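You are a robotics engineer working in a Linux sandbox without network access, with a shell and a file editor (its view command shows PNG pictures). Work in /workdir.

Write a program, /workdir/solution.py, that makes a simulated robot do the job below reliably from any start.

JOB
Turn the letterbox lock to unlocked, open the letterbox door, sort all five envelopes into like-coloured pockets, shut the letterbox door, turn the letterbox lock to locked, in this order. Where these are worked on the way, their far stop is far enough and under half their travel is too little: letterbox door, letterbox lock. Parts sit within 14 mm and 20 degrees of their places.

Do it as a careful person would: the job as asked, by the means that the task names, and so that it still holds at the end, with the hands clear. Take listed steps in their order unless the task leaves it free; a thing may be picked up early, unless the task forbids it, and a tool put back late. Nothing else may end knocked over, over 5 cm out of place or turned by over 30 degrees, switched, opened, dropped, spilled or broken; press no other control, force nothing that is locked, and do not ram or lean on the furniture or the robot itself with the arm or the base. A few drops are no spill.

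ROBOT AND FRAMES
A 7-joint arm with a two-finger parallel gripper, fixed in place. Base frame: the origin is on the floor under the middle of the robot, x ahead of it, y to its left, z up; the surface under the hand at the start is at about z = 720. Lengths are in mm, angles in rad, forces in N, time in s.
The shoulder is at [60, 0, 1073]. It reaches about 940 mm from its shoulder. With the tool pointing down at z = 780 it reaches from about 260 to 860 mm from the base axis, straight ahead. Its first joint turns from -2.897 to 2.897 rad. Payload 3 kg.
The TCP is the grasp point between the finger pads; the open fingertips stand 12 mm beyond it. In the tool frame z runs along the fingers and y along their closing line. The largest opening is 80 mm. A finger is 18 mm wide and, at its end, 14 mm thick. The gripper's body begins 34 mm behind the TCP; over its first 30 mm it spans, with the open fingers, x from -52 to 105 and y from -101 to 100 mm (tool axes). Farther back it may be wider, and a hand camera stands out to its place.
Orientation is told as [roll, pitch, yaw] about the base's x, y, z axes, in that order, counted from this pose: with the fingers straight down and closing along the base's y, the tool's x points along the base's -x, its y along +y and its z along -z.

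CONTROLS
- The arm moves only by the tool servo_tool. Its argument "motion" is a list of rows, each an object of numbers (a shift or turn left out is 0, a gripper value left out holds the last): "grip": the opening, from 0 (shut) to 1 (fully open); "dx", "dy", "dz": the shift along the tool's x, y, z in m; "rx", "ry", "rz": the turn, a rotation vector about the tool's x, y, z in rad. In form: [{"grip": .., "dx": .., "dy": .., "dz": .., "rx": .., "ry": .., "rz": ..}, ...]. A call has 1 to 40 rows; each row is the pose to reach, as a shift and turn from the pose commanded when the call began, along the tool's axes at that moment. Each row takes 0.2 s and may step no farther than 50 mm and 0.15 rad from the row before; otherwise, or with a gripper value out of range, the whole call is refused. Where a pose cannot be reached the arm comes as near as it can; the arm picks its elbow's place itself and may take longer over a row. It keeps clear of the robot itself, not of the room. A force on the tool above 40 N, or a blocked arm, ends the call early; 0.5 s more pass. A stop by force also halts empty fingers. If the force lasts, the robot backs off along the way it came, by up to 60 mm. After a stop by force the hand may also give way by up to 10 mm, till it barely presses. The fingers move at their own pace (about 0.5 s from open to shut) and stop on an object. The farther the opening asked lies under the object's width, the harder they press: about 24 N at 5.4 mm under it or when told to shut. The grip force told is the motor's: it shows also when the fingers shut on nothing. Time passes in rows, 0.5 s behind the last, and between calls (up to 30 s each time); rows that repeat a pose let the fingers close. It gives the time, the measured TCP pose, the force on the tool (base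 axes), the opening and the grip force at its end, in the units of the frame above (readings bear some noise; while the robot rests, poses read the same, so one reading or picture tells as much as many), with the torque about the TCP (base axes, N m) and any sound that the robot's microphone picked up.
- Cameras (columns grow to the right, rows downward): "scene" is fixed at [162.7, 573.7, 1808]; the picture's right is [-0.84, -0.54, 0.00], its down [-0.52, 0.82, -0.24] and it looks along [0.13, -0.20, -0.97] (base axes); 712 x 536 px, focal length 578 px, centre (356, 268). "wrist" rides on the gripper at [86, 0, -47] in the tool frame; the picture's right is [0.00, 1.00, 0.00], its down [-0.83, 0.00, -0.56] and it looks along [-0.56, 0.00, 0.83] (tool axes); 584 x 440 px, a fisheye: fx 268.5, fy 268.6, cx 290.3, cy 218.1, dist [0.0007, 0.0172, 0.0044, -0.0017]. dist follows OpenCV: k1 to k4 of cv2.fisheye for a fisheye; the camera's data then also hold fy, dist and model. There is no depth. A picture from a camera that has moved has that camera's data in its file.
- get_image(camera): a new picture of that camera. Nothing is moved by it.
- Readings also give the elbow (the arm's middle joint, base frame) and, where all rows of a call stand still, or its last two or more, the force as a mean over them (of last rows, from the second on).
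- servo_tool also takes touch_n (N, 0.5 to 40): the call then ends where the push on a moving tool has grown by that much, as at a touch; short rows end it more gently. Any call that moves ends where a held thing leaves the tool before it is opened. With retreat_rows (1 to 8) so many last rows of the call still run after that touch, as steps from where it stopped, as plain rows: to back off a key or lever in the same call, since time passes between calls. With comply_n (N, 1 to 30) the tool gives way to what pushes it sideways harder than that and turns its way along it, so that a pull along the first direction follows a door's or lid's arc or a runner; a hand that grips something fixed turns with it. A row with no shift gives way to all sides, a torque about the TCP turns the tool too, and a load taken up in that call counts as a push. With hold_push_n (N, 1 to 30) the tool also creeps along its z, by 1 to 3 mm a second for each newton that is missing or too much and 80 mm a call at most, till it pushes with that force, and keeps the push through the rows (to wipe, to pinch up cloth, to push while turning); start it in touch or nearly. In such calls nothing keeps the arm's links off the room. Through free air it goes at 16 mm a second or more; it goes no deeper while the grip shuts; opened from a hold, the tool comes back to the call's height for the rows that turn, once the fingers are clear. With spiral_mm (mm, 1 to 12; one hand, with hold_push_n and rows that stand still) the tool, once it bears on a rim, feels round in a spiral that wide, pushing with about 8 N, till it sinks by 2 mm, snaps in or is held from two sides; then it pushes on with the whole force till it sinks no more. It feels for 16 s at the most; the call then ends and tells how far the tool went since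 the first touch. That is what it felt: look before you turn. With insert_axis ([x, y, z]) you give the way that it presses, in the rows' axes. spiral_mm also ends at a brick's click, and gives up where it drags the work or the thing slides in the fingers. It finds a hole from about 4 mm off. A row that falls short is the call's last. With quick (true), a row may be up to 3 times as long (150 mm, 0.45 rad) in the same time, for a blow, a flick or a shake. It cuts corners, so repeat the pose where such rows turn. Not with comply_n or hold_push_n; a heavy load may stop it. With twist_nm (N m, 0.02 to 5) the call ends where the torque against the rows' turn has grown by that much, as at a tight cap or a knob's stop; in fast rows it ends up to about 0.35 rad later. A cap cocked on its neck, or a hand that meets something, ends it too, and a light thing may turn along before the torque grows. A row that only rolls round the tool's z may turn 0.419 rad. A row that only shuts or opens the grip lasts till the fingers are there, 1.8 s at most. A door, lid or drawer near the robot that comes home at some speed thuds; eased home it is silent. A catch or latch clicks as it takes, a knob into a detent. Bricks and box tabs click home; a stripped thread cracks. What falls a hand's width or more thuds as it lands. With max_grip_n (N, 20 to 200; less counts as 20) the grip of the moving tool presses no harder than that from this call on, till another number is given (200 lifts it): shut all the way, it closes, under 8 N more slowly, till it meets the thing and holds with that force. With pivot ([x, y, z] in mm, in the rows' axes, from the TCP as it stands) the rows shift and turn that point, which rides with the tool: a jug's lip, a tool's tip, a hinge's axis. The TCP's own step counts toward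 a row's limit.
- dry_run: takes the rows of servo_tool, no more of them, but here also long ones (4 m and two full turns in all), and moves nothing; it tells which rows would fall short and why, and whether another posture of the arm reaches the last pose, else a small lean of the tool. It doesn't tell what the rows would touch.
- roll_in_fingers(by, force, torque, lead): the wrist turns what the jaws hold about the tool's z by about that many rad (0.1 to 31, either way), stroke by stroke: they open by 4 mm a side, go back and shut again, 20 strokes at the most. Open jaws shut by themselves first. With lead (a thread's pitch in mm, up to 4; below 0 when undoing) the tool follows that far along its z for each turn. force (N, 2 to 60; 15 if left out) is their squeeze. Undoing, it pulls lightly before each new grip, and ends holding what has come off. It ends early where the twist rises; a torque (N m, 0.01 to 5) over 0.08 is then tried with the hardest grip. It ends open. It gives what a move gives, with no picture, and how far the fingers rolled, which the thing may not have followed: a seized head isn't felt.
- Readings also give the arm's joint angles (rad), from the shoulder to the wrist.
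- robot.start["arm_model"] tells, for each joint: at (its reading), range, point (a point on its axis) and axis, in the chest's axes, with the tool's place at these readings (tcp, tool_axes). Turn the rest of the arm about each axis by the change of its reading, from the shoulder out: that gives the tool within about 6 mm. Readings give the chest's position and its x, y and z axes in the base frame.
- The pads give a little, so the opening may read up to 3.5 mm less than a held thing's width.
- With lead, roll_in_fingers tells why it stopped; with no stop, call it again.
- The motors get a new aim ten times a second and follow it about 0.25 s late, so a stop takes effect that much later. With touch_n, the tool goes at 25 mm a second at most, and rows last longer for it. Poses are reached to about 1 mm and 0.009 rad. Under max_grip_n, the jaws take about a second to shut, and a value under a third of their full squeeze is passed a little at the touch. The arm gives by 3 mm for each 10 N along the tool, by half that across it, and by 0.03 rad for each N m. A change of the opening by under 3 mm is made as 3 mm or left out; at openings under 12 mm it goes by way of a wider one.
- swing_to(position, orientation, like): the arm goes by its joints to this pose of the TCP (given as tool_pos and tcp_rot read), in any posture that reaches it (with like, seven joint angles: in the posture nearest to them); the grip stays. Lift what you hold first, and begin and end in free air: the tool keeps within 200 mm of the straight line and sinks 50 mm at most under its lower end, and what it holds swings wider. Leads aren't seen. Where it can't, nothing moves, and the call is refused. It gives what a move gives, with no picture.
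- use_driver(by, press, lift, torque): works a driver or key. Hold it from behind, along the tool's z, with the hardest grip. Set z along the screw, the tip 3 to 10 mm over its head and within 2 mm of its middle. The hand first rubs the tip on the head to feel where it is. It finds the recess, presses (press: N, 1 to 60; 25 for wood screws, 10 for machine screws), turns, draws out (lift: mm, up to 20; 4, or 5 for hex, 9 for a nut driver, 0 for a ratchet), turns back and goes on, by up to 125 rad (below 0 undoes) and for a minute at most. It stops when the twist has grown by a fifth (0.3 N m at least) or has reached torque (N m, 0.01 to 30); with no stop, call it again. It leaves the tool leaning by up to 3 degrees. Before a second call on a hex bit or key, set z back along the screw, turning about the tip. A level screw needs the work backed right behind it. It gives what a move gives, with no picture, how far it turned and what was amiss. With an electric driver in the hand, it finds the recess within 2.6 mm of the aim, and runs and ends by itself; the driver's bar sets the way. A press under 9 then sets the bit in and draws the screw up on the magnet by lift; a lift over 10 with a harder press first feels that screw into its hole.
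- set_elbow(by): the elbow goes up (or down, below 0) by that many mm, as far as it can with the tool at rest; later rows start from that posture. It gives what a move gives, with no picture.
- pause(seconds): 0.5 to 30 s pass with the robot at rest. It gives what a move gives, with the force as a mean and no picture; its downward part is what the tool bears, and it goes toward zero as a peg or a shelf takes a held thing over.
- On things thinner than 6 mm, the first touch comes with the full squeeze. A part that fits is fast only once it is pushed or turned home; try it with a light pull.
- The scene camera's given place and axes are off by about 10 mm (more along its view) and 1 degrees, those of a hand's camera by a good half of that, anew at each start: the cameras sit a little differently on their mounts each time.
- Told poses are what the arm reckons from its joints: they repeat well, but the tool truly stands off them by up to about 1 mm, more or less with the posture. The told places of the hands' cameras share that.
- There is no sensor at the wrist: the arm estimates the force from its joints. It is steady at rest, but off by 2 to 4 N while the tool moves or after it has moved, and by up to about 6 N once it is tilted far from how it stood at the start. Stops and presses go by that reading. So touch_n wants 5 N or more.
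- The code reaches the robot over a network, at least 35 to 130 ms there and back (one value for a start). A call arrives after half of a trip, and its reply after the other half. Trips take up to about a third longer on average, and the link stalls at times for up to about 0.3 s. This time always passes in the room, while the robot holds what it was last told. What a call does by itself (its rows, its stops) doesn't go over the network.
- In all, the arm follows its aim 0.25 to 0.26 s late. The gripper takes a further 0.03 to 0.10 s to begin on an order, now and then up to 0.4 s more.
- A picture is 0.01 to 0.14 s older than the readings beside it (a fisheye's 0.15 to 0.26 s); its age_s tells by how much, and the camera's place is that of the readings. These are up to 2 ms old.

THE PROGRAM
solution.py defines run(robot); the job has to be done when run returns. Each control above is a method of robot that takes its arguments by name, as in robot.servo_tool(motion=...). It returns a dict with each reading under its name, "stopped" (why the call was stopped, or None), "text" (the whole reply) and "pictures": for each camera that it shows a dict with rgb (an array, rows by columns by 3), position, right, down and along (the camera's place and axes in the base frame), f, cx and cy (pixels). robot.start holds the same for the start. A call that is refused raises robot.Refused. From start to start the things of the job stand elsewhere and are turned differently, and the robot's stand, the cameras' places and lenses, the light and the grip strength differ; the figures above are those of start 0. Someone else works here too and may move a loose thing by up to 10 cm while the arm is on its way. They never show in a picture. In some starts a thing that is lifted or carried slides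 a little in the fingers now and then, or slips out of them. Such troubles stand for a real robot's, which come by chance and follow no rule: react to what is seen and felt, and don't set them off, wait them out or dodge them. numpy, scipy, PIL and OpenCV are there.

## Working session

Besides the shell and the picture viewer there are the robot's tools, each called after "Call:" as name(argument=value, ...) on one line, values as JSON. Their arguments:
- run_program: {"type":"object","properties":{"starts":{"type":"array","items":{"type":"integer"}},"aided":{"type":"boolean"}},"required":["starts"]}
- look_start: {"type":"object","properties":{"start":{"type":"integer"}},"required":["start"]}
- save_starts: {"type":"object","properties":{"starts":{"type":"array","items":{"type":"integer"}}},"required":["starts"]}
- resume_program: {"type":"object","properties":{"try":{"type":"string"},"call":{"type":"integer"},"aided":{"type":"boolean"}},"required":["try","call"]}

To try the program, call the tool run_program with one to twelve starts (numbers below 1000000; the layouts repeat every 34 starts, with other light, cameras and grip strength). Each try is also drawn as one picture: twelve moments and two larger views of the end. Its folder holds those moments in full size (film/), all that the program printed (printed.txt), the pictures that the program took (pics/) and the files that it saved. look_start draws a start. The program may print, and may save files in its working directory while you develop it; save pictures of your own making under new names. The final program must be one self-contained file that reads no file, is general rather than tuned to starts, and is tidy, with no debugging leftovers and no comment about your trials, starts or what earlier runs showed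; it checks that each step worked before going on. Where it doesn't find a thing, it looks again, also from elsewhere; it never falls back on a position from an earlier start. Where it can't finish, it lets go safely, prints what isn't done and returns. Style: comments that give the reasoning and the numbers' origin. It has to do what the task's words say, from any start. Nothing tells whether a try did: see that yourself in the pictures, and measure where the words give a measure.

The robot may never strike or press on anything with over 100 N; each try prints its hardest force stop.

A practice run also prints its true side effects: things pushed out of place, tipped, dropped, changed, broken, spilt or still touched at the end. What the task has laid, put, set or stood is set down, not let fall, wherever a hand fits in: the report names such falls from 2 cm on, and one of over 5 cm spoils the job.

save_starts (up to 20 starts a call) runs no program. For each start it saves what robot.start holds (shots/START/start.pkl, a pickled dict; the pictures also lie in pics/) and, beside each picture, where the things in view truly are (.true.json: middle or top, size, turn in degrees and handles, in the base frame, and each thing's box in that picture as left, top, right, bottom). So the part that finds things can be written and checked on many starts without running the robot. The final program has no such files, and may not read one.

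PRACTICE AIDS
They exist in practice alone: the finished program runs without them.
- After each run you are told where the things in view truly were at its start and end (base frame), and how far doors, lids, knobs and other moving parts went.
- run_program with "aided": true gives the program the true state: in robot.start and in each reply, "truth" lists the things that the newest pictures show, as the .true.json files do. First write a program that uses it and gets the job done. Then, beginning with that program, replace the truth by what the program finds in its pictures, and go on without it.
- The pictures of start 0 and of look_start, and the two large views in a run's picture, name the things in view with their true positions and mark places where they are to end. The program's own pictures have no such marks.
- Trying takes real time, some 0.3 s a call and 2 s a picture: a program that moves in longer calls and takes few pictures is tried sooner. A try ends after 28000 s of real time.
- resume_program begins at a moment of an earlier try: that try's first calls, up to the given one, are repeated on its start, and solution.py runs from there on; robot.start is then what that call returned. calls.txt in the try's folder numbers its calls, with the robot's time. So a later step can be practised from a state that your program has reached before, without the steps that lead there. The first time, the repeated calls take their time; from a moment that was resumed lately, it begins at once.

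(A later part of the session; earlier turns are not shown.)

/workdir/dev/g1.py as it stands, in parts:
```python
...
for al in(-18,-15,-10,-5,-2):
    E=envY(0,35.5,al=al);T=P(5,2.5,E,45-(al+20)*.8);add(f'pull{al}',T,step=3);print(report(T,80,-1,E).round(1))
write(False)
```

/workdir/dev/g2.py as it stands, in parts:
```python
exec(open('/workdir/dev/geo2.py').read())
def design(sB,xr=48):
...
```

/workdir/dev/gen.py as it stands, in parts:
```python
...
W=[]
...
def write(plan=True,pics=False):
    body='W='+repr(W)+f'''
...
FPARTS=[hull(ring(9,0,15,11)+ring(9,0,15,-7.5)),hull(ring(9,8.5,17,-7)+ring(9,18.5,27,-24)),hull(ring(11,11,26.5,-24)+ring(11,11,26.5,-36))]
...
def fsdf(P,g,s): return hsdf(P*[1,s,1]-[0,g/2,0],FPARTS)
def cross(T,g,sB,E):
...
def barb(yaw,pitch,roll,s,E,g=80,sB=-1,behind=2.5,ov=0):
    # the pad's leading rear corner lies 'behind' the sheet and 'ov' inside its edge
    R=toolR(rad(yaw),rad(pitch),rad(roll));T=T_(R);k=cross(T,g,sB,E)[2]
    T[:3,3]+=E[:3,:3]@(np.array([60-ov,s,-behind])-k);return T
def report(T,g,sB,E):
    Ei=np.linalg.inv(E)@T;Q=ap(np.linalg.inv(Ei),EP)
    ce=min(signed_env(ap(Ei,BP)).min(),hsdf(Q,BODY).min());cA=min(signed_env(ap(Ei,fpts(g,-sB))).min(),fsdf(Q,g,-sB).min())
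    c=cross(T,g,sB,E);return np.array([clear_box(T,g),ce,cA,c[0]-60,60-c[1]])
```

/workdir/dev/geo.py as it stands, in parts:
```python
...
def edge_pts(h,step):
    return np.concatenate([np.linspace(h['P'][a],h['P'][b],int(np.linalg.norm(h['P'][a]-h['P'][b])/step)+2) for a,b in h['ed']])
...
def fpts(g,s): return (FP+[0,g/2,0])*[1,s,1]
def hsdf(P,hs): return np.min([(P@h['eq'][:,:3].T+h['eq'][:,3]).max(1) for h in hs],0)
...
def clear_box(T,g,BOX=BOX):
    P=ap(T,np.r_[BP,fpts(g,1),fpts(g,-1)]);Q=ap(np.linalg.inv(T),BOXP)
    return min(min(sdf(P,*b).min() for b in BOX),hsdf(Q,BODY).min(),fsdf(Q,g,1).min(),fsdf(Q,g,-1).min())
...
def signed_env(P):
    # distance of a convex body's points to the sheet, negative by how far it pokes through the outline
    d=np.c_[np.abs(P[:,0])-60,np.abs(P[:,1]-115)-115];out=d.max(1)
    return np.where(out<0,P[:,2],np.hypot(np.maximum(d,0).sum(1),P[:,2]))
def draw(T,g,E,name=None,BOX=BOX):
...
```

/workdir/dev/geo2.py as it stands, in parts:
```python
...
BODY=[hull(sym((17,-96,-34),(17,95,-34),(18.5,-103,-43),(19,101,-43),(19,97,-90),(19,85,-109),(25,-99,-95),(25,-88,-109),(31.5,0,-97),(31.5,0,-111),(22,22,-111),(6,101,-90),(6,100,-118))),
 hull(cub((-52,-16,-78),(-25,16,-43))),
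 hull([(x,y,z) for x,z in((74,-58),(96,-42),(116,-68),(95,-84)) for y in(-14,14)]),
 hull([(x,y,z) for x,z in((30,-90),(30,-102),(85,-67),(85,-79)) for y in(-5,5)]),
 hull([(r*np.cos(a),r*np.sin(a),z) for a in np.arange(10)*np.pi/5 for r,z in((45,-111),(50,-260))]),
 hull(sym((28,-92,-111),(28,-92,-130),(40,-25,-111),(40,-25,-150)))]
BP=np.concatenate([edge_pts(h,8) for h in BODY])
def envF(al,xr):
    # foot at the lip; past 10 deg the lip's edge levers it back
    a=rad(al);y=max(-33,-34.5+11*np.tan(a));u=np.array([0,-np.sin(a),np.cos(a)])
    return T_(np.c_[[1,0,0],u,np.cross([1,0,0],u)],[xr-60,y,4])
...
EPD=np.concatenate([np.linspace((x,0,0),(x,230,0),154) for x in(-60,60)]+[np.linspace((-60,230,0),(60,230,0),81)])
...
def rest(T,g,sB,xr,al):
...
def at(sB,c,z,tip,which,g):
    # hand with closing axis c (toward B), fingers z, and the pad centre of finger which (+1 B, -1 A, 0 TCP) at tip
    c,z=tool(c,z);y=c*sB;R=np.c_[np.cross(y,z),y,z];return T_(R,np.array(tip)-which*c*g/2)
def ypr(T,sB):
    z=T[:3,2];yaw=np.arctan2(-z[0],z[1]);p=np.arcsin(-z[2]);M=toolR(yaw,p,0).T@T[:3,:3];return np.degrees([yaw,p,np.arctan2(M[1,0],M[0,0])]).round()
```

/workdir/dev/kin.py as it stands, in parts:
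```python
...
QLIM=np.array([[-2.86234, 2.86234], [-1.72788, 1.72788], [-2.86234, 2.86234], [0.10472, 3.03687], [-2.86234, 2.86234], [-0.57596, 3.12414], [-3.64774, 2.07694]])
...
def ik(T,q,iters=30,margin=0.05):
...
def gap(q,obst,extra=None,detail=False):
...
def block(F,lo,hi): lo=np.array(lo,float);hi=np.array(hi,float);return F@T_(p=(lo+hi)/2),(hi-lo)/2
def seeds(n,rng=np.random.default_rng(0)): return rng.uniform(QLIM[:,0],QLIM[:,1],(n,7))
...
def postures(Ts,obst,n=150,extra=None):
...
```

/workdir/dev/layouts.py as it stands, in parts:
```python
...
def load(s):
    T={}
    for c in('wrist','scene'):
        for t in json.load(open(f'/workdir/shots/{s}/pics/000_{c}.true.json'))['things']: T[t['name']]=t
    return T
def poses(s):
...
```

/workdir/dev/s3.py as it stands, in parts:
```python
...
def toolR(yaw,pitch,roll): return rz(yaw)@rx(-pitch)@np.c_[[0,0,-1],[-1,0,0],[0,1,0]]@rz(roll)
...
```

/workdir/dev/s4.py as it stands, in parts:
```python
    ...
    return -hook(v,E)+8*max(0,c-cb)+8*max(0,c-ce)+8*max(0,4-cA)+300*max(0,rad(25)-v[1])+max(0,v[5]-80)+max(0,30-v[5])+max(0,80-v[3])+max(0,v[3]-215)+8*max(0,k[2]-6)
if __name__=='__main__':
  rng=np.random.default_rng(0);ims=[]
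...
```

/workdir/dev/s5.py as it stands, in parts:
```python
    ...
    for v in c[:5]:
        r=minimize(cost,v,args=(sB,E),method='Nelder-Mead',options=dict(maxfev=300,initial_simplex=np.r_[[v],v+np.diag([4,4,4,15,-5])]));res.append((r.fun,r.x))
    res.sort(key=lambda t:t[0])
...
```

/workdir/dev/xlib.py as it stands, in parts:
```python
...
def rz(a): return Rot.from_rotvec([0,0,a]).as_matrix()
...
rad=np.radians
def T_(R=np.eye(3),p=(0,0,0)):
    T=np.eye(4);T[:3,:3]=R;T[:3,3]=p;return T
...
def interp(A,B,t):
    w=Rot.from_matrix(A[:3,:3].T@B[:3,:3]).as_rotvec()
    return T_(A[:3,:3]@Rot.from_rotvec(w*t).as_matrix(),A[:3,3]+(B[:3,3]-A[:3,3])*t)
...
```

```bash
cd /workdir && cat > dev/s6.py <<'E'
exec(open('/workdir/dev/geo2.py').read())
def seat(v,sB,E,behind=2.5):
    T=barb(*v[:4],E,80,sB,behind,0);cap=report(T,80,sB,E)[3];return T_(p=-E[:3,0]*cap)@T,cap
def ev2(v,sB,E):
    T,cap=seat(v,sB,E);r=report(T,80,sB,E);return np.r_[r[:3],cap]
def cost(v,sB,E,v0):
    cb,ce,cA,cap=ev2(v,sB,E)
    return -min(cb,ce+2,cA+1,cap)-0.05*(min(cb,10)+min(ce,8)+min(cA,10)+cap)+max(0,24-v[1])+0.0008*np.sum(((v-v0)*[1,1,1,.5])**2)
sB=int(sys.argv[1]);v=np.array((-13,50,110,135.) if sB>0 else (-20,51,-71,135.))
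for al in(-20,-15,-10,-5,0,5,10):
    E=envF(al,45);v0=v-[0,4*(al>-20),0,0]
    for i in range(2):
        r=minimize(cost,v0 if i==0 else v,args=(sB,E,v0),method='Nelder-Mead',options=dict(maxfev=250,initial_simplex=np.r_[[v],v+np.diag([4,-4,4,10])]));v=r.x
    T=seat(v,sB,E)[0];print(sB,al,v.round(),ev2(v,sB,E).round(1),T[:3,3].round(),'c',(T[:3,1]*sB).round(2),flush=True)
E
cd dev && export OMP_NUM_THREADS=1 && (python3 s6.py 1 > o1.txt & python3 s6.py -1 > o2.txt; wait; cat o1.txt o2.txt)
```

```text
1 -20 [ -3.  49. 120. 116.] [ 7.4  5.4 12.7  7.4] [ 24. -15.  81.] c [0.54 0.62 0.57]
1 -15 [ -6.  45. 118. 145.] [ 6.6  4.6 12.8  6.6] [ 26. -15. 110.] c [0.53 0.57 0.63]
1 -10 [ -8.  45. 119. 155.] [ 4.3  2.3 16.2  5.2] [ 25. -24. 123.] c [0.56 0.54 0.63]
1 -5 [ -7.  47. 119. 158.] [ 0.3 -1.6 25.1  4.7] [ 26. -39. 129.] c [0.57 0.57 0.59]
1 0 [ -7.  28. 111. 129.] [ 5.1  2.9 12.1  4.9] [ 33. -42.  94.] c [0.41 0.39 0.83]
1 5 [ -4.  24. 121. 133.] [ 6.9  4.9 12.   6.9] [ 25. -50.  98.] c [0.53 0.32 0.79]
1 10 [ 11.  24. 133. 152.] [ 8.7  6.  25.1  8. ] [ 18. -68. 118.] c [0.62 0.42 0.66]
-1 -20 [-10.  49. -67. 131.] [ 6.2  4.2 11.7  6.2] [ 27. -10.  95.] c [0.51 0.62 0.6 ]
-1 -15 [-11.  44. -67. 134.] [ 5.9  4.1 10.8  5.9] [ 28. -17.  98.] c [0.51 0.55 0.66]
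-1 -10 [-13.  39. -68. 137.] [ 5.5  3.5 10.1  5.5] [ 28. -25. 103.] c [0.5  0.49 0.72]
-1 -5 [-14.  35. -67. 138.] [ 5.2  3.4 10.   5.2] [ 29. -33. 104.] c [0.5  0.42 0.76]
-1 0 [-14.  30. -67. 138.] [ 5.1  3.1 10.1  5.1] [ 29. -42. 104.] c [0.5  0.35 0.79]
-1 5 [ -4.  24. -60. 139.] [ 7.   5.  12.3  7. ] [ 25. -51. 104.] c [0.53 0.32 0.79]
-1 10 [ 10.  24. -48. 145.] [ 8.5  5.9 24.4  7.9] [ 18. -66. 112.] c [0.61 0.41 0.67]
```

```bash
cd /workdir && cat > dev/t6.py <<'E'
exec(open('/workdir/dev/geo2.py').read());exec(open('/workdir/dev/kin.py').read())
from layouts import poses
sB=int(sys.argv[1])
keys=[((-20,35,-97),(40,-90,170)),((-20,35,-97),(50,-20,85)),((-10,49,-67),(27,-10,95)),((-13,39,-68),(28,-25,103)),((-14,30,-67),(29,-42,104)),((-4,26,-60),(25,-51,104)),((10,26,-52),(18,-66,112)),((30,30,-52),(25,-100,160))]
Ts=[T_(toolR(*rad(np.array(a)+[0,0,180*(sB>0)])),p) for a,p in keys]
Ts.append(at(sB,(0,.82,.57),(-.707,.405,-.579),(28,-150,178),0,0))
Ts=[interp(a,b,t) for a,b in zip(Ts,Ts[1:]) for t in(0,.34,.67)]+Ts[-1:]
P=lambda c:T_(rz(c[2]),[c[0],c[1],720])
for s in range(34):
    o=poses(s);B=P(o['box']);line=f'{s:2d} '
    for hs,hr in((116,112),(36,156)):
        ob=[block(T_(),(-2000,-2000,0),(2000,2000,690)),block(P(o['rack']),(-128,-86,0),(128,86,hr)),block(P(o['stand']),(-118,-58,0),(118,62,hs))]
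        r=postures([B@T for T in Ts],ob,100)
        line+=(f'| {r[0][1]:4.0f} {r[0][2]:.2f} {r[0][3]:.2f} {r[0][4][0].round(1)} ' if r else 'none')
    print(line,flush=True)
E
cd dev && export OMP_NUM_THREADS=1 && (python3 t6.py 1 > o1.txt & python3 t6.py -1 > o2.txt; wait; cat o1.txt; echo; cat o2.txt)
```

```text
 0 |   36 0.16 0.35 [ 0.3  1.   1.2  2.1 -2.   1.6 -2.5] |   60 0.17 0.35 [ 0.3  1.   1.3  2.1 -2.   1.6 -2.5] 
 1 nonenone
 2 |    9 0.18 0.28 [ 0.4  1.   1.1  1.9 -2.   1.4 -2.7] |   57 0.15 0.29 [ 0.5  1.   1.1  1.9 -2.   1.4 -2.7] 
 3 nonenone
 4 |   48 0.29 0.30 [ 0.6  1.   1.1  1.7 -1.9  1.6 -2.6] |   60 0.14 0.28 [ 0.7  0.9  0.9  1.7 -1.7  1.4 -2.6] 
 5 |   60 0.30 0.35 [ 0.3  1.1  1.2  1.8 -1.9  1.7 -2.6] |   60 0.30 0.35 [ 0.3  1.1  1.2  1.8 -2.   1.8 -2.6] 
 6 |   60 0.30 0.35 [ 0.6  1.2  1.2  1.6 -2.   1.8 -2.6] |   60 0.33 0.34 [ 0.6  1.2  1.2  1.6 -2.   1.8 -2.6] 
 7 nonenone
 8 nonenone
 9 nonenone
10 nonenone
11 nonenone
12 nonenone
13 nonenone
14 |   12 0.06 0.28 [-0.9 -1.1  1.9  2.1  2.5  0.6 -0.2] |   43 0.06 0.28 [ 2.3  1.1 -1.2  2.1  2.6  0.6 -0.2] 
15 nonenone
16 nonenone
17 |   60 0.19 0.29 [ 0.5  1.   1.1  1.8 -1.9  1.5 -2.6] |   60 0.25 0.29 [ 0.4  1.1  1.2  1.8 -2.   1.6 -2.7] 
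18 nonenone
19 |   60 0.22 0.25 [ 0.3  1.1  1.1  1.8 -2.1  1.5 -2.7] |   60 0.12 0.28 [ 0.4  0.9  1.   1.8 -1.9  1.3 -2.7] 
20 |   60 0.12 0.30 [ 0.3  1.1  1.3  2.1 -2.1  1.6 -2.7] |   56 0.09 0.29 [ 0.3  1.2  1.3  2.1 -2.2  1.6 -2.7] 
21 nonenone
22 nonenone
23 nonenone
24 |   55 0.07 0.32 [ 0.2  1.   1.2  2.1 -2.1  1.4 -2.7] |   60 0.05 0.30 [ 0.1  1.1  1.3  2.1 -2.2  1.5 -2.7] 
25 nonenone
26 |   60 0.30 0.30 [ 0.5  1.2  1.2  1.7 -2.   1.7 -2.7] |   60 0.23 0.28 [ 0.6  1.   1.   1.7 -1.8  1.5 -2.6] 
27 |   60 0.29 0.31 [ 0.5  1.1  1.2  1.8 -2.   1.7 -2.6] |   60 0.22 0.33 [ 0.4  1.3  1.3  1.8 -2.1  1.8 -2.7] 
28 nonenone
29 |   32 0.27 0.33 [ 0.5  1.   1.1  1.8 -1.9  1.7 -2.6] |   60 0.29 0.33 [ 0.4  1.1  1.2  1.8 -1.9  1.7 -2.6] 
30 nonenone
31 |   47 0.09 0.20 [ 2.2  1.1 -1.1  1.9  2.5  0.4 -0.1] |   60 0.09 0.24 [ 2.2  1.2 -1.2  1.9  2.5  0.5 -0. ] 
32 |   60 0.22 0.38 [-0.5  1.2  1.4  2.  -2.1  1.9 -2.6] |   60 0.24 0.37 [-0.4  1.2  1.3  2.  -2.   1.8 -2.5] 
33 |   60 0.27 0.40 [-0.5  1.2  1.3  2.  -2.   1.9 -2.5] |   60 0.23 0.37 [-0.4  0.9  1.2  2.  -1.8  1.7 -2.4] 

 0 |   30 0.19 0.35 [ 0.2  1.1  1.3  2.1 -2.   1.7  0.6] |   60 0.19 0.35 [ 0.2  1.1  1.3  2.1 -2.   1.7  0.6] 
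 1 nonenone
 2 none|   28 0.15 0.29 [ 0.5  1.   1.1  1.9 -2.   1.4  0.5] 
 3 nonenone
 4 |   43 0.31 0.31 [ 0.5  1.1  1.2  1.7 -2.   1.7  0.5] |   60 0.29 0.30 [ 0.6  1.   1.1  1.7 -1.9  1.6  0.5] 
 5 |   60 0.29 0.36 [ 0.3  1.2  1.3  1.8 -2.   1.8  0.6] |   60 0.30 0.35 [ 0.3  1.2  1.2  1.8 -2.   1.8  0.6] 
 6 |   60 0.37 0.33 [ 0.6  1.1  1.1  1.6 -1.9  1.7  0.5] |   60 0.37 0.33 [ 0.7  1.1  1.1  1.6 -1.9  1.7  0.5] 
 7 nonenone
 8 nonenone
 9 nonenone
10 nonenone
11 nonenone
12 nonenone
13 nonenone
14 |   20 0.06 0.27 [-0.9 -1.1  2.   2.1  2.6  0.6 -3.4] |   56 0.05 0.24 [ 2.2  1.  -1.1  2.1  2.6  0.5 -3.5] 
15 nonenone
16 nonenone
17 |   60 0.15 0.30 [ 0.3  1.3  1.3  1.9 -2.2  1.8  0.4] |   60 0.05 0.30 [ 0.6  0.8  0.9  1.8 -1.8  1.4  0.5] 
18 nonenone
19 |   60 0.21 0.26 [ 0.4  1.   1.1  1.8 -2.   1.4  0.4] |   60 0.13 0.28 [ 0.4  0.9  1.   1.8 -1.9  1.3  0.5] 
20 |   60 0.09 0.33 [ 0.4  0.9  1.2  2.  -2.   1.4  0.5] |   56 0.10 0.29 [ 0.3  1.2  1.3  2.1 -2.2  1.6  0.4] 
21 nonenone
22 nonenone
23 nonenone
24 nonenone
25 nonenone
26 |   60 0.30 0.30 [ 0.5  1.1  1.2  1.7 -2.   1.6  0.5] |   60 0.22 0.28 [ 0.6  1.   1.   1.7 -1.8  1.5  0.5] 
27 |   60 0.23 0.33 [ 0.4  1.2  1.3  1.8 -2.1  1.8  0.5] |   60 0.27 0.32 [ 0.4  1.2  1.2  1.8 -2.   1.7  0.5] 
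28 nonenone
29 |    2 0.23 0.32 [ 0.5  1.   1.1  1.8 -1.8  1.6  0.6] |   51 0.27 0.35 [ 0.4  1.2  1.3  1.8 -2.1  1.8  0.5] 
30 nonenone
31 |   47 0.06 0.16 [-1.1 -1.   2.2  1.8  2.5  0.4 -3.4] |   57 0.09 0.20 [-1.  -1.1  2.1  1.9  2.5  0.4 -3.3] 
32 |   60 0.12 0.37 [ 2.7 -1.2 -1.8  2.  -2.   1.8  0.6] |   60 0.24 0.36 [-0.4  1.1  1.3  2.  -1.9  1.8  0.6] 
33 |   60 0.16 0.42 [-0.5  1.4  1.4  2.  -2.1  2.1  0.6] |   60 0.27 0.40 [-0.5  1.2  1.3  2.  -2.   1.9  0.7] 
```

```bash
cd /workdir && cat > dev/t7.py <<'E'
exec(open('/workdir/dev/geo2.py').read());exec(open('/workdir/dev/kin.py').read())
from layouts import poses
sB=-1
keys=[((-20,35,-97),(50,-20,85)),((-10,49,-67),(27,-10,95)),((-14,30,-67),(29,-42,104)),((10,26,-52),(18,-66,112)),((30,30,-52),(25,-100,160))]
Ts=[T_(toolR(*rad(np.array(a)+[0,0,180*(sB>0)])),p) for a,p in keys]
Ts.append(at(sB,(0,.82,.57),(-.707,.405,-.579),(28,-150,178),0,0))
P=lambda c:T_(rz(c[2]),[c[0],c[1],720])
for s in range(int(sys.argv[1]),34,2):
    o=poses(s);B=P(o['box']);line=f'{s:2d} r{np.hypot(B[0,3]-60,B[1,3]):.0f} rel{np.degrees(o["box"][2]+np.pi/2-np.arctan2(B[1,3],B[0,3]-60)):4.0f} '
    ob=[block(T_(),(-2000,-2000,0),(2000,2000,690))]
    for T in Ts:
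        q,ok=ik(B@T,seeds(500),40,0.02);q=q[ok];q=q[(q[:,1]>0)];q=q[gap(q,ob)>20]
        m=np.minimum(q-QLIM[:,0],QLIM[:,1]-q)[:,:6].min(1);line+='| '
        for f in(q[:,4]<-1,np.abs(q[:,4])<=1,q[:,4]>1): line+=f'{m[f].max():.2f} ' if f.any() else ' --  '
    print(line,flush=True)
E
cd dev && export OMP_NUM_THREADS=1 && (python3 t7.py 0 > o1.txt & python3 t7.py 1 > o2.txt; wait; cat o1.txt o2.txt | sort -k4,4n -k3.4,3n)
```

```text
 6 r786 rel -51 | 0.78 0.74  --  | 0.81 0.81 0.10 | 0.82 0.76  --  | 0.94 0.49 0.02 | 0.70 0.18 0.42 | 0.39  --  0.39 
33 r687 rel -50 | 1.01 0.90  --  | 1.06 1.02 0.17 | 1.04 0.89  --  | 0.99 0.41 0.24 | 0.56 0.04 0.29 | 0.28  --  0.28 
 5 r748 rel -47 | 0.89 0.82  --  | 0.93 0.91 0.17 | 0.93 0.79  --  | 0.99 0.40 0.21 | 0.51 0.04 0.32 | 0.35  --  0.35 
29 r752 rel -46 | 0.89 0.82  --  | 0.92 0.90 0.24 | 0.93 0.78  --  | 0.98 0.32 0.26 | 0.46  --  0.32 | 0.36  --  0.37 
 4 r779 rel -45 | 0.83 0.77  --  | 0.85 0.85 0.07 | 0.87 0.75  --  | 0.95 0.38 0.22 | 0.48 0.04 0.32 | 0.40  --  0.41 
32 r705 rel -45 | 1.00 0.87  --  | 1.03 0.99 0.20 | 1.04 0.82  --  | 0.94 0.33 0.32 | 0.41  --  0.26 | 0.32  --  0.32 
26 r784 rel -44 | 0.82 0.76  --  | 0.84 0.83 0.18 | 0.87 0.67  --  | 0.93 0.33 0.25 | 0.44 0.02 0.32 | 0.42  --  0.43 
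27 r770 rel -43 | 0.86 0.78  --  | 0.88 0.87 0.19 | 0.90 0.75  --  | 0.92 0.32 0.30 | 0.41  --  0.31 | 0.39  --  0.41 
 0 r706 rel -40 | 1.01 0.82 0.04 | 1.03 0.89 0.43 | 1.06 0.69 0.07 | 0.73 0.18 0.22 | 0.26  --  0.20 | 0.36  --  0.39 
17 r774 rel -39 | 0.86 0.76  --  | 0.88 0.85 0.28 | 0.92 0.71  --  | 0.85 0.27 0.24 | 0.31  --  0.24 | 0.36  --  0.48 
19 r799 rel -34 | 0.81 0.71  --  | 0.81 0.80 0.28 | 0.87 0.64  --  | 0.66 0.18 0.22 | 0.23  --  0.19 | 0.54 0.13 0.65 
 2 r777 rel -32 | 0.87 0.70 0.05 | 0.87 0.83 0.36 | 0.93 0.56 0.03 | 0.54 0.11 0.17 | 0.19  --  0.18 | 0.49 0.11 0.64 
20 r741 rel -32 | 0.96 0.71 0.10 | 0.96 0.82 0.46 | 1.01 0.61 0.12 | 0.48 0.04 0.14 | 0.15  --  0.12 | 0.47 0.05 0.59 
 7 r641 rel -30 | 0.94 0.55 0.36 | 0.99 0.48 0.64 | 0.89 0.40 0.39 | 0.34  --  0.05 | 0.05  --  0.05 | 0.35  --  0.51 
24 r739 rel -26 | 0.97 0.63 0.25 | 0.96 0.65 0.56 | 0.99 0.46 0.31 | 0.27  --  0.05 | 0.12  --  0.12 | 0.53 0.18 0.78 
12 r680 rel -25 | 1.05 0.43 0.43 | 1.06 0.48 0.60 | 0.94 0.31 0.37 | 0.18  --   --  | 0.07  --  0.07 | 0.50 0.13 0.66 
13 r675 rel -23 | 1.01 0.37 0.42 | 1.05 0.42 0.55 | 0.88 0.26 0.35 | 0.13  --   --  | 0.08  --  0.09 | 0.55 0.17 0.65 
30 r748 rel -21 | 0.95 0.47 0.33 | 0.93 0.61 0.62 | 0.92 0.32 0.37 | 0.11  --  0.02 | 0.18  --  0.19 | 0.55 0.33 0.85 
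23 r789 rel -19 | 0.85 0.52 0.26 | 0.83 0.71 0.52 | 0.90 0.37 0.38 | 0.10  --  0.02 | 0.24  --  0.26 | 0.56 0.48 0.96 
 1 r767 rel -17 | 0.90 0.44 0.40 | 0.88 0.60 0.62 | 0.83 0.26 0.34 | 0.02  --   --  | 0.23  --  0.29 | 0.56 0.50 0.89 
28 r644 rel -13 | 0.62 0.10 0.32 | 0.79 0.21 0.69 | 0.47  --  0.18 |  --   --   --  | 0.17  --  0.27 | 0.52 0.43 0.52 
16 r756 rel  -8 | 0.73 0.22 0.40 | 0.84 0.44 0.61 | 0.43 0.05 0.23 |  --   --   --  | 0.29 0.05 0.53 | 0.34 0.83 0.88 
 8 r610 rel  -6 | 0.37  --  0.20 | 0.60 0.08 0.54 | 0.22  --  0.07 |  --   --   --  | 0.25  --  0.49 | 0.40 0.38 0.45 
 3 r684 rel  -3 | 0.41  --  0.24 | 0.77 0.21 0.71 | 0.22  --  0.06 |  --   --   --  | 0.34 0.05 0.60 | 0.29 0.63 0.69 
15 r661 rel   0 | 0.29  --  0.19 | 0.66 0.14 0.66 | 0.11  --  0.05 |  --   --  0.07 | 0.37 0.13 0.68 | 0.23 0.60 0.65 
21 r707 rel  -0 | 0.38  --  0.28 | 0.81 0.25 0.74 | 0.17  --  0.09 |  --   --  0.08 | 0.35 0.17 0.74 | 0.22 0.74 0.79 
 9 r741 rel   3 | 0.37 0.03 0.31 | 0.79 0.32 0.73 | 0.14  --  0.09 | 0.02  --  0.20 | 0.43 0.31 0.95 | 0.10 0.90 0.95 
25 r740 rel   5 | 0.34  --  0.19 | 0.79 0.31 0.73 | 0.11  --  0.09 | 0.05  --  0.24 | 0.41 0.34 0.99 | 0.06 0.92 0.96 
22 r740 rel   6 | 0.31  --  0.28 | 0.78 0.31 0.74 | 0.09  --  0.08 | 0.08  --  0.30 | 0.47 0.42 0.99 | 0.02 0.95 0.99 
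10 r658 rel   7 | 0.17  --  0.14 | 0.64 0.13 0.64 |  --   --   --  | 0.04  --  0.26 | 0.48 0.32 0.72 | 0.06 0.69 0.74 
11 r657 rel   7 | 0.17  --  0.14 | 0.63 0.13 0.63 |  --   --   --  | 0.03  --  0.26 | 0.45 0.32 0.72 | 0.03 0.69 0.73 
18 r691 rel  10 | 0.18  --  0.18 | 0.75 0.21 0.75 |  --   --   --  | 0.10  --  0.37 | 0.46 0.49 0.85 |  --  0.84 0.89 
31 r782 rel  12 | 0.36 0.07 0.35 | 0.68 0.49 0.72 | 0.12  --  0.12 | 0.19 0.13 0.54 | 0.22 0.70 1.14 |  --  1.13 1.15 
14 r722 rel  15 | 0.21  --  0.21 | 0.70 0.29 0.83 | 0.06  --  0.06 | 0.16 0.10 0.53 | 0.25 0.72 0.97 |  --  1.03 1.07 
```

```bash
cd /workdir
cat > dev/s7.py <<'E'
exec(open('/workdir/dev/geo2.py').read())
def env(al,xr,yf):
    E=envF(al,xr);E[1,3]=yf;return E
def seat(v,sB,E,behind=2.5):
    T=barb(*v[:4],E,80,sB,behind,0);cap=report(T,80,sB,E)[3];return T_(p=-E[:3,0]*cap)@T,cap
def ev2(v,sB,E):
    # seat as deep as finger and body allow
    T=barb(*v[:4],E,80,sB,2.5,v[4]);r=report(T,80,sB,E);return r
def cost(v,sB,E,pm):
    cb,ce,cA,room,ov=ev2(v,sB,E)
    return -min(cb,ov,cA+1)-0.03*(min(cb,10)+ov)+max(0,pm-v[1])+2*max(0,-room)+2*max(0,1-ce)
sB=int(sys.argv[1]);rng=np.random.default_rng(0)
for yf in(-33,-20,-8):
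  for pm in(34,40):
    E=env(1,45,yf);res=[]
    c=[np.array([rng.uniform(-25,15),rng.uniform(pm,pm+5),sB*90+rng.uniform(10,45),rng.uniform(90,200),5]) for _ in range(150)]
    c.sort(key=lambda v:cost(v,sB,E,pm))
    for v in c[:3]:
        r=minimize(cost,v,args=(sB,E,pm),method='Nelder-Mead',options=dict(maxfev=400,initial_simplex=np.r_[[v],v+np.diag([4,4,4,15,1])]));res.append((r.fun,r.x))
    res.sort(key=lambda t:t[0])
    for f,v in res[:2]: print(sB,yf,pm,round(f,1),v.round(),ev2(v,sB,E).round(1),flush=True)
E
cd dev && export OMP_NUM_THREADS=1 && (python3 s7.py 1 > o1.txt & python3 s7.py -1 > o2.txt; wait; cat o1.txt o2.txt)
```

```text
1 -33 34 -3.4 [ -8.  34. 114. 170.   5.] [ 3.2  1.  19.9  0.9  5.2]
1 -33 34 -3.3 [ -7.  34. 114. 116.   6.] [ 3.   1.  20.   0.6  5.8]
1 -33 40 1.1 [ -4.  40. 115. 103.   4.] [ 0.1  0.3 28.9  1.2  3.8]
1 -33 40 1.8 [ -1.  40. 120. 182.   5.] [-1.5  0.8 28.6  0.9  5.5]
1 -20 34 -3.5 [ -3.  34. 114. 107.   6.] [ 4.1  0.6 22.9  0.6  5.7]
1 -20 34 -3.5 [ -4.  34. 114. 168.   6.] [ 3.2  1.  21.7  1.   5.6]
1 -20 40 -0.7 [ -7.  39. 114. 148.   3.] [ 1.8  0.7 27.   2.   2.6]
1 -20 40 0.1 [ -3.  40. 117. 107.   4.] [ 0.1  0.8 28.7  1.6  4. ]
1 -8 34 -4.3 [ -2.  34. 112. 123.   4.] [ 4.1  1.  23.1  1.6  4.1]
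1 -8 34 -3.6 [ -1.  34. 114. 165.   5.] [ 3.4  1.  23.4  1.1  5.4]
1 -8 40 -1.1 [ -5.  40. 114. 155.   1.] [ 1.1  1.2 29.   3.4  1.1]
1 -8 40 0.1 [ -0.  40. 118. 146.   4.] [-0.2  1.  29.7  1.6  4.1]
-1 -33 34 -4.6 [-17.  34. -68. 143.   4.] [ 4.6  1.  15.1  0.   4.4]
-1 -33 34 -4.3 [-19.  34. -68. 127.   4.] [ 5.  1. 14.  0.  4.]
-1 -33 40 -2.8 [-26.  40. -65. 159.   3.] [ 3.8  1.  12.8 -0.   2.7]
-1 -33 40 -2.7 [-22.  40. -57. 184.   3.] [ 2.5  2.   9.4 -0.   2.5]
-1 -20 34 -4.7 [-16.  34. -68. 146.   4.] [ 4.6  1.  15.5  0.   4.5]
-1 -20 34 -4.5 [-14.  33. -68. 163.   5.] [ 4.8  1.  15.7  0.   4.8]
-1 -20 40 0.3 [-10.  40. -62. 139.   4.] [-0.4  1.  22.9  0.2  4.3]
-1 -20 40 0.3 [-11.  40. -63. 151.   4.] [-0.3  1.  23.1  0.7  3.8]
-1 -8 34 -5.4 [-12.  34. -67. 143.   5.] [ 5.1  1.  17.2  0.   5.1]
-1 -8 34 -5.4 [-12.  34. -67. 155.   5.] [ 5.1  1.  17.2  0.   5.1]
-1 -8 40 -3.5 [-20.  40. -64. 139.   3.] [ 3.3  1.  17.   0.   3.3]
-1 -8 40 -3.2 [-18.  40. -64. 145.   3.] [ 3.3  1.  17.9  0.1  3.4]
```

```bash
cd /workdir && cat > dev/g2.py <<'E'
exec(open('/workdir/dev/geo2.py').read())
sB=-1;XR=45
def key(yaw,pitch,roll,g,al,xe,se,ne):
    # TCP at (xe inside the edge, se along, ne in front)
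    return T_(toolR(*rad(np.array([yaw,pitch,roll]))),ap(envF(al,XR),[60-xe,se,ne])),g,al
T0=barb(-17,35,-68,143,envF(1,XR),80,-1,2.5,4.4);print(ap(np.linalg.inv(envF(1,XR)),T0[:3,3]))
K=[(T0,80,1),key(-6,35,-60,80,6,20,120,18),key(8,38,-55,80,11,22,145,20),key(22,42,-56,76,16,22,178,20),key(38,44,-60,50,22,18,203,10),key(52,40,-58,24,29,16,212,5),key(58,37,-56,10,32,16,214,4)]
ims=[]
for (A,ga,aa),(B,gb,ab) in zip(K,K[1:]):
  for t in(0,.5):
    T=interp(A,B,t);g=ga+(gb-ga)*t;al=aa+(ab-aa)*t
    print(round(al,1),ypr(T,sB),T[:3,3].round(),g,'box',round(clear_box(T,g),1))
    for dx in(0,-6):
        r=rest(T,g,sB,XR+dx,al-1);print('      ',dx,round(r[0],1),r[1],r[2],r[3] and {k:float(v) for k,v in r[3].items()})
        if t==0 and dx==0: ims.append(draw(T,g,envF(r[0],XR)))
cv2.imwrite('m1.png',cv2.resize(np.hstack(ims),None,fx=.8,fy=.8,interpolation=cv2.INTER_AREA))
print(ypr(at(sB,-envF(32,XR)[:3,2],-envF(32,XR)[:3,0]-envF(32,XR)[:3,1],(0,0,0),0,0),sB))
E
cd dev && python3 g2.py
```

```text
[ 44.26 105.81  12.53]
1 [-17.  35. -68.] [ 29. -47. 110.] 80 box 4.9
       0 0.6 body [ 60. 186.] {'body': 1.1, 'A': 16.7, 'B': -0.4}
       -6 2.1 body [ 60. 179.] {'body': 1.2, 'A': 14.8, 'B': 1.9}
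3.5 [-12.  35. -64.] [ 27. -55. 116.] 80.0 box 3.7
       0 3.4 body [ 60. 189.] {'body': 1.2, 'A': 21.8, 'B': -0.9}
       -6 2.8 B [ 60. 149.] {'body': 5.7, 'A': 22.7, 'B': 0.9}
6 [ -6.  35. -60.] [ 25. -63. 121.] 80 box 5.9
       0 6.2 body [ 60. 194.] {'body': 0.8, 'A': 26.2, 'B': -0.9}
       -6 5 B [ 60. 153.] {'body': 6.7, 'A': 28.1, 'B': 0.2}
8.5 [  1.  37. -58.] [ 24. -72. 132.] 80.0 box 5.5
       0 7.5 body [ 60. 203.] {'body': 0.2, 'A': 34.2, 'B': -1.5}
       -6 9.3 body [ 60. 197.] {'body': 0.9, 'A': 31.3, 'B': 2.4}
11 [  8.  38. -55.] [ 23. -80. 143.] 80 box 5.2
       0 10 body [ 60. 212.] {'body': -2.5, 'A': 36.3, 'B': -1.8}
       -6 10.3 body [ 60. 206.] {'body': 0.8, 'A': 34.9, 'B': 2.1}
13.5 [ 15.  40. -56.] [ 23. -90. 156.] 78.0 box 5.9
       0 12.5 body [ 60. 225.] {'body': -7.5, 'A': 36.5, 'B': -2.7}
       -6 12.5 body [ 60. 221.] {'body': -2.8, 'A': 35.3, 'B': 0.7}
16 [ 22.  42. -56.] [  23. -100.  170.] 76 box 6.8
       0 15 body [ 60. 230.] {'body': -4.1, 'A': 35.8, 'B': 1.7}
       -6 15 body [ 60. 230.] {'body': -2.4, 'A': 35.1, 'B': 3.0}
19.0 [ 30.  43. -58.] [  25. -108.  179.] 63.0 box 6.7
       0 18.0 body [ 60. 230.] {'body': 0.4, 'A': 29.4, 'B': 5.8}
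       -6 19.2 body [ 60. 230.] {'body': 0.9, 'A': 27.7, 'B': 8.9}
22 [ 38.  44. -60.] [  27. -115.  188.] 50 box 4.1
       0 28.6 body [ 60. 230.] {'body': 0.7, 'A': 10.4, 'B': 29.4}
       -6 31.6 A [ 51. 186.] {'body': 2.1, 'A': 1.1, 'B': 34.4}
25.5 [ 45.  42. -59.] [  28. -125.  188.] 37.0 box 10.1
       0 32.2 A [ 46. 191.] {'body': 4.8, 'A': 1.5, 'B': 27.2}
       -6 32.3 A [ 52. 191.] {'body': 8.0, 'A': 1.2, 'B': 26.8}
29 [ 52.  40. -58.] [  29. -136.  187.] 24 box 15.8
       0 32.9 A [ 46. 197.] {'body': 9.9, 'A': 1.1, 'B': 16.5}
       -6 32.9 A [ 52. 197.] {'body': 13.6, 'A': 1.2, 'B': 16.3}
30.5 [ 55.  39. -57.] [  29. -140.  185.] 17.0 box 19.8
       0 29.5 B [ 49. 219.] {'body': 11.2, 'A': 12.2, 'B': 0.1}
       -6 29.5 B [ 55. 219.] {'body': 15.1, 'A': 11.6, 'B': 0.1}
[ 62.  37. -41.]
```

```bash
cd /workdir && cat > dev/s8.py <<'E'
exec(open('/workdir/dev/geo2.py').read())
sB=-1;XR=45
PAD=edge_pts(FPARTS[0],3)
def key(v,al): return T_(toolR(*rad(v[:3])),ap(envF(al,XR),[60-v[3],v[4],v[5]])),float(np.clip(v[6],0,80))
def unkey(T,g,al): p=ap(np.linalg.inv(envF(al,XR)),T[:3,3]);return np.r_[ypr(T,sB),60-p[0],p[1],p[2],g]
def ev(v,al):
    T,g=key(v,al);E=envF(al,XR);M=np.linalg.inv(E)@T;Q=ap(np.linalg.inv(M),EPD)
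    body=min(signed_env(ap(M,BP)).min(),hsdf(Q,BODY).min());PA=ap(M,fpts(g,-sB));A=min(signed_env(PA).min(),fsdf(Q,g,-sB).min())
    q=Q*[1,sB,1]-[0,g/2,0];shank=hsdf(q,FPARTS[1:]).min();P=ap(M,(PAD+[0,g/2,0])*[1,sB,1])
    pad=min(hsdf(q,FPARTS[:1]).min(),signed_env(P*[1,1,-1]).min())
    ovB=np.minimum(60-P[:,0],230-P[:,1]).max();a=ap(M,[0,-sB*g/2,6]);ovA=min(60-a[0],230-a[1])
    return np.array([clear_box(T,g),body,A,shank,pad,ovB,ovA])
W_=np.array([1,1.5,1,1.5,.6,1,.5])
def cost(v,al,ref):
    cb,body,A,shank,pad,ovB,ovA=ev(v,al);f=min(body,A,shank);p=lambda x:max(0,x)
    return 3*p(min(4+al*.6,12)-cb)+6*p(-f)+2*p(f-0.5)+4*p(1.5-pad)+1.0*p(min(4+al*.5,14)-ovB)+p(15-ovA)+2*p(min(35+al*.4,38)-v[1])+p(v[6]-80)+0.01*np.sum(((v-ref)*W_)**2)
AL=[1,5,9,13,17,22,27,32]
E=envF(32,XR);w,u,n=E[:3,:3].T
V=[unkey(barb(-17,35,-68,143,envF(1,XR),80,-1,2.5,4.4),80,1),unkey(at(sB,-n,-u-w,ap(E,[44,212,3]),0,0),8,32)]
V=[V[0]+(V[1]-V[0])*(a-1)/31 for a in AL]
for sweep in range(4):
    for i in range(1,len(AL)-1):
        ref=(V[i-1]+V[i+1])/2
        best=None
        for st in (V[i],V[i-1]) if sweep<2 else (V[i],):
            r=minimize(cost,st,args=(AL[i],ref),method='Nelder-Mead',options=dict(maxfev=450,initial_simplex=np.r_[[st],st+np.diag([5,3,5,3,8,3,-8])]))
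            if best is None or r.fun<best.fun: best=r
        V[i]=best.x
for a,v in zip(AL,V): print(a,v.round(),key(v,a)[0][:3,3].round(),ev(v,a).round(1))
pickle.dump((AL,V),open('s8.pkl','wb'))
cv2.imwrite('m1.png',cv2.resize(np.hstack([draw(*key(v,a),envF(a,XR)) for a,v in zip(AL,V)][1::2]),None,fx=1,fy=1))
E
cd dev && time python3 s8.py
```

```text
1 [-17.  35. -68.  16. 106.  13.  80.] [ 29. -47. 110.] [ 4.9  0.2 16.2  0.7  0.   4.4 34.9]
5 [-18.  37. -58.  21. 121.  11.  79.] [ 24. -54. 124.] [ 7.   0.  12.6  0.5  1.5  3.5 45.2]
9 [-12.  37. -51.  21. 136.  10.  69.] [ 24. -64. 137.] [ 9.4  0.  11.6  0.1  1.5  3.8 44.8]
13 [  2.  38. -48.  19. 160.  15.  65.] [ 26. -83. 157.] [12.5  0.  23.3  1.6  1.5  4.7 40.4]
17 [ 17.  38. -43.  15. 176.  15.  52.] [ 30. -97. 168.] [12.   0.  24.7  3.4  1.5  9.6 31.3]
22 [ 30.  38. -42.  14. 190.  11.  38.] [  31. -111.  177.] [14.4  0.  20.6  6.   1.6 17.5 24.9]
27 [ 44.  38. -41.  16. 197.   6.  24.] [  29. -124.  177.] [12.   0.5 13.9  7.   2.  25.5 22. ]
32 [ 62.  37. -41.  16. 212.   3.   8.] [  29. -143.  182.] [16.8 10.   6.9  7.6  0.9 24.6 20.3]
real	0m51.007s
user	0m51.089s
sys	0m0.060s
```

```bash
cd /workdir && cat > dev/g3.py <<'E'
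exec(open('/workdir/dev/geo2.py').read())
sB=-1;XR=45
def side(yaw,pitch,roll,s,xr,dep,gap=0):
    # pad block beside the edge, its tip's leading corner dep behind the sheet
    E=envF(-20,xr);T=T_(toolR(*rad(np.array([yaw,pitch,roll]))));P=ap(np.linalg.inv(E)@T,(FPARTS[0]['P']+[0,40,0])*[1,sB,1]);k=P[P[:4,0].argmin()]
    T[:3,3]+=E[:3,:3]@(np.array([60,s,-dep])-k);c=cross(T,80,sB,E)[0]
    if dep>0: T[0,3]+=60-c
    T[0,3]+=gap;return T
def seat(v,al,ov=None,xr=XR,behind=2.5):
    E=envF(al,xr);T=barb(*v,E,80,sB,behind,0);r=report(T,80,sB,E)
    return T_(p=(-(r[3] if ov is None else ov),0,0))@T
def key(v,al): return T_(toolR(*rad(v[:3])),ap(envF(al,XR),[60-v[3],v[4],v[5]])),float(np.clip(v[6],0,80))
K=[]
A=side(-25,42,-100,125,68,7,3)
K+=[('pre',T_(p=(-8,0,0))@A@T_(p=(0,0,-130)),80,20,None),('near',T_(p=(-6,0,0))@A@T_(p=(0,0,-16)),80,10,(-20,68)),('out',A@T_(p=(0,0,-12)),80,4,(-20,68)),('beside',A,80,4,(-20,68))]
K+=[('push',side(-24,44,-95,125,62,8),80,4,(-20,62)),('push',side(-22,48,-84,125,54,9),80,4,(-20,54)),('push',side(-20,51,-72,125,47,10),80,4,(-20,47))]
K+=[('deep',seat((-20,51,-72,133),-20,-1.5,47,3.5),80,4,(-20,47)),('seat',seat((-13,50,-68,133),-20,None,XR,3.5),80,3,(-20,45))]
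for al,v in((-15,(-12,45,-67,135)),(-10,(-13,40,-68,137)),(-5,(-15,36,-68,140))): K.append((f'pull{al}',seat(v,al),80,4,(al,XR)))
AL,V=pickle.load(open('s8.pkl','rb'))
for a,v in zip(AL,V): K.append((f'lean{a}',*key(v,a),5,(a,XR)))
T=K[-1][1];K+=[('shut',T,0,5,None),('lift',T@T_(p=(0,0,0))@T_(),0,5,None)]
K[-1]=('lift',T_(p=envF(32,XR)[:3,1]*60)@T,0,10,None);K.append(('away',T_(p=(0,-90,40))@K[-1][1],0,20,None))
if __name__=='__main__':
  for i,(n,T,g,st,e) in enumerate(K):
    cb=min(clear_box(interp(K[i-1][1],T,t),g) for t in np.linspace(0,1,9)) if i else 99
    print(n,ypr(T,sB),T[:3,3].round(1),round(g),'path',round(cb,1),report(T,g,sB,envF(*e)).round(1) if e else '')
    W.append((n,T.round(4).tolist(),g,st))
  write(True,True)
E
cd dev && python3 g3.py
```

```text
pre [ -25.   42. -100.] [  25.2 -108.3  185.3] 80 path 99 
near [ -25.   42. -100.] [ 63.  -31.5 109. ] 80 path 2.2 [ 12.9  21.6  31.2 939.   11. ]
out [ -25.   42. -100.] [ 70.2 -28.8 106.3] 80 path 11.5 [11.5 18.2 26.6  3.   3.8]
beside [ -25.   42. -100.] [ 74.  -20.7  98.3] 80 path 8.9 [ 8.9  7.8 18.1  3.  -0. ]
push [-24.  44. -95.] [ 61.9 -19.8  98.3] 80 path 8.9 [14.6  6.3 20.2  0.   2.7]
push [-22.  48. -84.] [ 47.  -18.5  99.3] 80 path 10.9 [10.9  6.1 21.4  0.   1.9]
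push [-20.  51. -72.] [ 32.8 -15.9 100.9] 80 path 8.0 [ 8.  10.5 17.9  0.   1.4]
deep [-20.  51. -72.] [35.7 -8.3 96.3] 80 path 6.4 [ 6.4  5.4  9.2  7.4 -1.5]
seat [-13.  50. -68.] [26.3 -8.2 96. ] 80 path 6.4 [ 9.   2.9 10.1 -0.   6.4]
pull-15 [-12.  45. -67.] [ 27.4 -16.8  99.9] 80 path 4.6 [ 4.6  4.  11.2  0.   5.6]
pull-10 [-13.  40. -68.] [ 28.5 -25.  102.7] 80 path 4.6 [ 5.8  3.1 11.1 -0.   5.5]
pull-5 [-15.  36. -68.] [ 29.1 -33.7 106.1] 80 path 4.5 [ 4.5  2.6 11.1  0.   4.9]
lean1 [-17.  35. -68.] [ 29.3 -47.4 109.6] 80 path 3.8 [ 4.9  0.4 16.2 -0.1  4.4]
lean5 [-18.  37. -58.] [ 24.1 -54.  123.7] 79 path 2.8 [ 7.   0.1 12.6  0.8  3.5]
lean9 [-12.  37. -51.] [ 23.9 -63.7 136.9] 69 path 7.0 [ 9.4 -0.1 11.6  0.   3.8]
lean13 [  2.  38. -48.] [ 26.1 -82.7 157. ] 65 path 9.3 [12.5  0.4 23.3  2.2  4.7]
lean17 [ 17.  38. -43.] [ 30.  -96.5 167.8] 52 path 11.7 [12.   0.  24.7  3.4  9.6]
lean22 [ 30.  38. -42.] [  30.8 -111.4  176.5] 38 path 12.0 [14.4  0.  20.6 16.4 17.5]
lean27 [ 44.  38. -41.] [  29.5 -123.9  177. ] 24 path 12.0 [ 12.    0.5  13.9 939.   25.5]
lean32 [ 62.  37. -41.] [  29.  -142.5  182.2] 8 path 10.5 [ 16.8  10.    6.9 939.   30.1]
shut [ 62.  37. -41.] [  29.  -142.5  182.2] 0 path 16.8 
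lift [ 62.  37. -41.] [  29.  -174.3  233.1] 0 path 16.8 
away [ 62.  37. -41.] [  29.  -264.3  273.1] 0 path 40.4 
```

Call:
resume_program(try="runs/007_start32", call=45, aided=true)

```text
start 32: the program ran to its end; ended at 103 s after 54 calls; force stops 0; side effects: none; picture: runs/013_start32/film.png
truly, at the start (base frame, mm): letterbox door middle [677.0, 274.0, 858.0], turned to 0.0 degrees (shut 0.0, open 112.0); sorting rack middle [697.0, -77.0, 776.0], turned 162.0 degrees; brown envelope middle [721.0, 246.0, 832.0], turned 156.0 degrees; red envelope middle [437.0, -80.0, 781.0], turned -66.0 degrees; purple envelope middle [379.0, -106.0, 781.0], turned -66.0 degrees; orange envelope middle [466.0, -67.0, 781.0], turned -66.0 degrees; teal envelope middle [408.0, -93.0, 781.0], turned -66.0 degrees; black key middle [645.0, 224.0, 863.0], turned -24.0 degrees; letterbox middle [717.0, 256.0, 866.0], turned -114.0 degrees
truly, at the end (base frame, mm): letterbox lock middle [612.0, 462.0, 855.0], turned to 81.7 degrees (shut 0.0, open 90.0); letterbox door middle [656.0, 420.0, 858.0], turned to 112.0 degrees (shut 0.0, open 112.0); sorting rack middle [697.0, -77.0, 776.0], turned 162.0 degrees; brown envelope middle [727.0, 272.0, 832.0], turned 152.0 degrees; red envelope middle [437.0, -80.0, 781.0], turned -66.0 degrees; purple envelope middle [379.0, -106.0, 781.0], turned -66.0 degrees; orange envelope middle [466.0, -67.0, 781.0], turned -66.0 degrees; teal envelope middle [408.0, -93.0, 781.0], turned -66.0 degrees; letterbox middle [711.0, 258.0, 866.0], turned -118.0 degrees
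truly, parts that move: letterbox door turns from 0 (shut) to 112 (open) degrees: 0 at the start, 0 to 112 on the way, 112 at the end; letterbox lock turns from 0 (shut) to 90 (open) degrees: 81.7 at the start, 81.7 to 81.7 on the way, 81.7 at the end
rror 0.052122268044332065
   joint error 0.07589165450864388
pre env [  8.3   7.8 112. ] 152.0 70 [724.0, 940.0] box [711.0, 258.0, 866.0] -118.0 op 80.0 t 63.8
near env [  8.3   7.8 112. ] 152.0 70 [724.0, 940.0] box [711.0, 258.0, 866.0] -118.0 op 80.0 t 67.0
out env [  8.3   7.8 112. ] 152.0 70 [724.0, 940.0] box [711.0, 258.0, 866.0] -118.0 op 80.0 t 68.3
beside env [  8.3   7.8 112. ] 152.0 70 [724.0, 940.0] box [711.0, 258.0, 866.0] -118.0 op 80.0 t 69.9
push env [  2.   9. 112.] 152.0 70 [724.0, 940.0] box [711.0, 258.0, 866.0] -118.0 op 80.0 t 71.5
push env [ -5.6   8.4 112. ] 152.0 70 [724.0, 940.0] box [711.0, 258.0, 866.0] -118.0 op 80.0 t 73.5
push env [-13.6   8.6 112. ] 152.0 70 [724.0, 940.0] box [711.0, 258.0, 866.0] -118.0 op 80.0 t 75.4
deep env [-13.2   7.7 112. ] 152.0 70 [724.0, 940.0] box [711.0, 258.0, 866.0] -118.0 op 80.0 t 76.8
seat env [-16.8   8.1 112. ] 152.0 70 [724.0, 940.0] box [711.0, 258.0, 866.0] -118.0 op 80.0 t 78.3
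pull-15 env [-17.4  -1.3 115. ] 152.0 74 [725.0, 946.0] box [711.0, 258.0, 866.0] -118.0 op 80.0 t 79.7
pull-10 env [-19.4 -10.3 117. ] 152.0 78 [725.0, 950.0] box [711.0, 258.0, 866.0] -118.0 op 80.0 t 81.1
pull-5 env [-19.6 -20.6 119. ] 152.0 83 [725.0, 953.0] box [711.0, 258.0, 866.0] -118.0 op 80.0 t 82.4
lean1 env [-19.9   7.6 112. ] 152.0 70 [724.0, 940.0] box [711.0, 258.0, 866.0] -118.0 op 80.0 t 83.8
lean5 env [-19.9   7.6 112. ] 152.0 70 [724.0, 940.0] box [711.0, 258.0, 866.0] -118.0 op 80.0 t 85.5
lean9 env [-19.9   7.6 112. ] 152.0 70 [724.0, 940.0] box [711.0, 258.0, 866.0] -118.0 op 69.0 t 87.1
lean13 env [-19.9   7.6 112. ] 152.0 70 [724.0, 940.0] box [711.0, 258.0, 866.0] -118.0 op 65.0 t 89.0
lean17 env [-19.9   7.6 112. ] 152.0 70 [724.0, 940.0] box [711.0, 258.0, 866.0] -118.0 op 52.0 t 91.0
lean22 env [-19.9   7.6 112. ] 152.0 70 [724.0, 940.0] box [711.0, 258.0, 866.0] -118.0 op 38.0 t 93.0
lean27 env [-19.9   7.6 112. ] 152.0 70 [724.0, 940.0] box [711.0, 258.0, 866.0] -118.0 op 24.1 t 95.0
lean32 env [-19.9   7.6 112. ] 152.0 70 [724.0, 940.0] box [711.0, 258.0, 866.0] -118.0 op 8.1 t 97.3
shut env [-19.9   7.6 112. ] 152.0 70 [724.0, 940.0] box [711.0, 258.0, 866.0] -118.0 op 0.0 t 98.5
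lift env [-19.9   7.6 112. ] 152.0 70 [724.0, 940.0] box [711.0, 258.0, 866.0] -118.0 op 0.0 t 100.4
away env [-19.9   7.6 112. ] 152.0 70 [724.0, 940.0] box [711.0, 258.0, 866.0] -118.0 op 0.0 t 102.2
end env [-19.9   7.6 112. ] 152.0 70 [724.0, 940.0] box [711.0, 258.0, 866.0] -118.0 op 0.0 t 102.2
```

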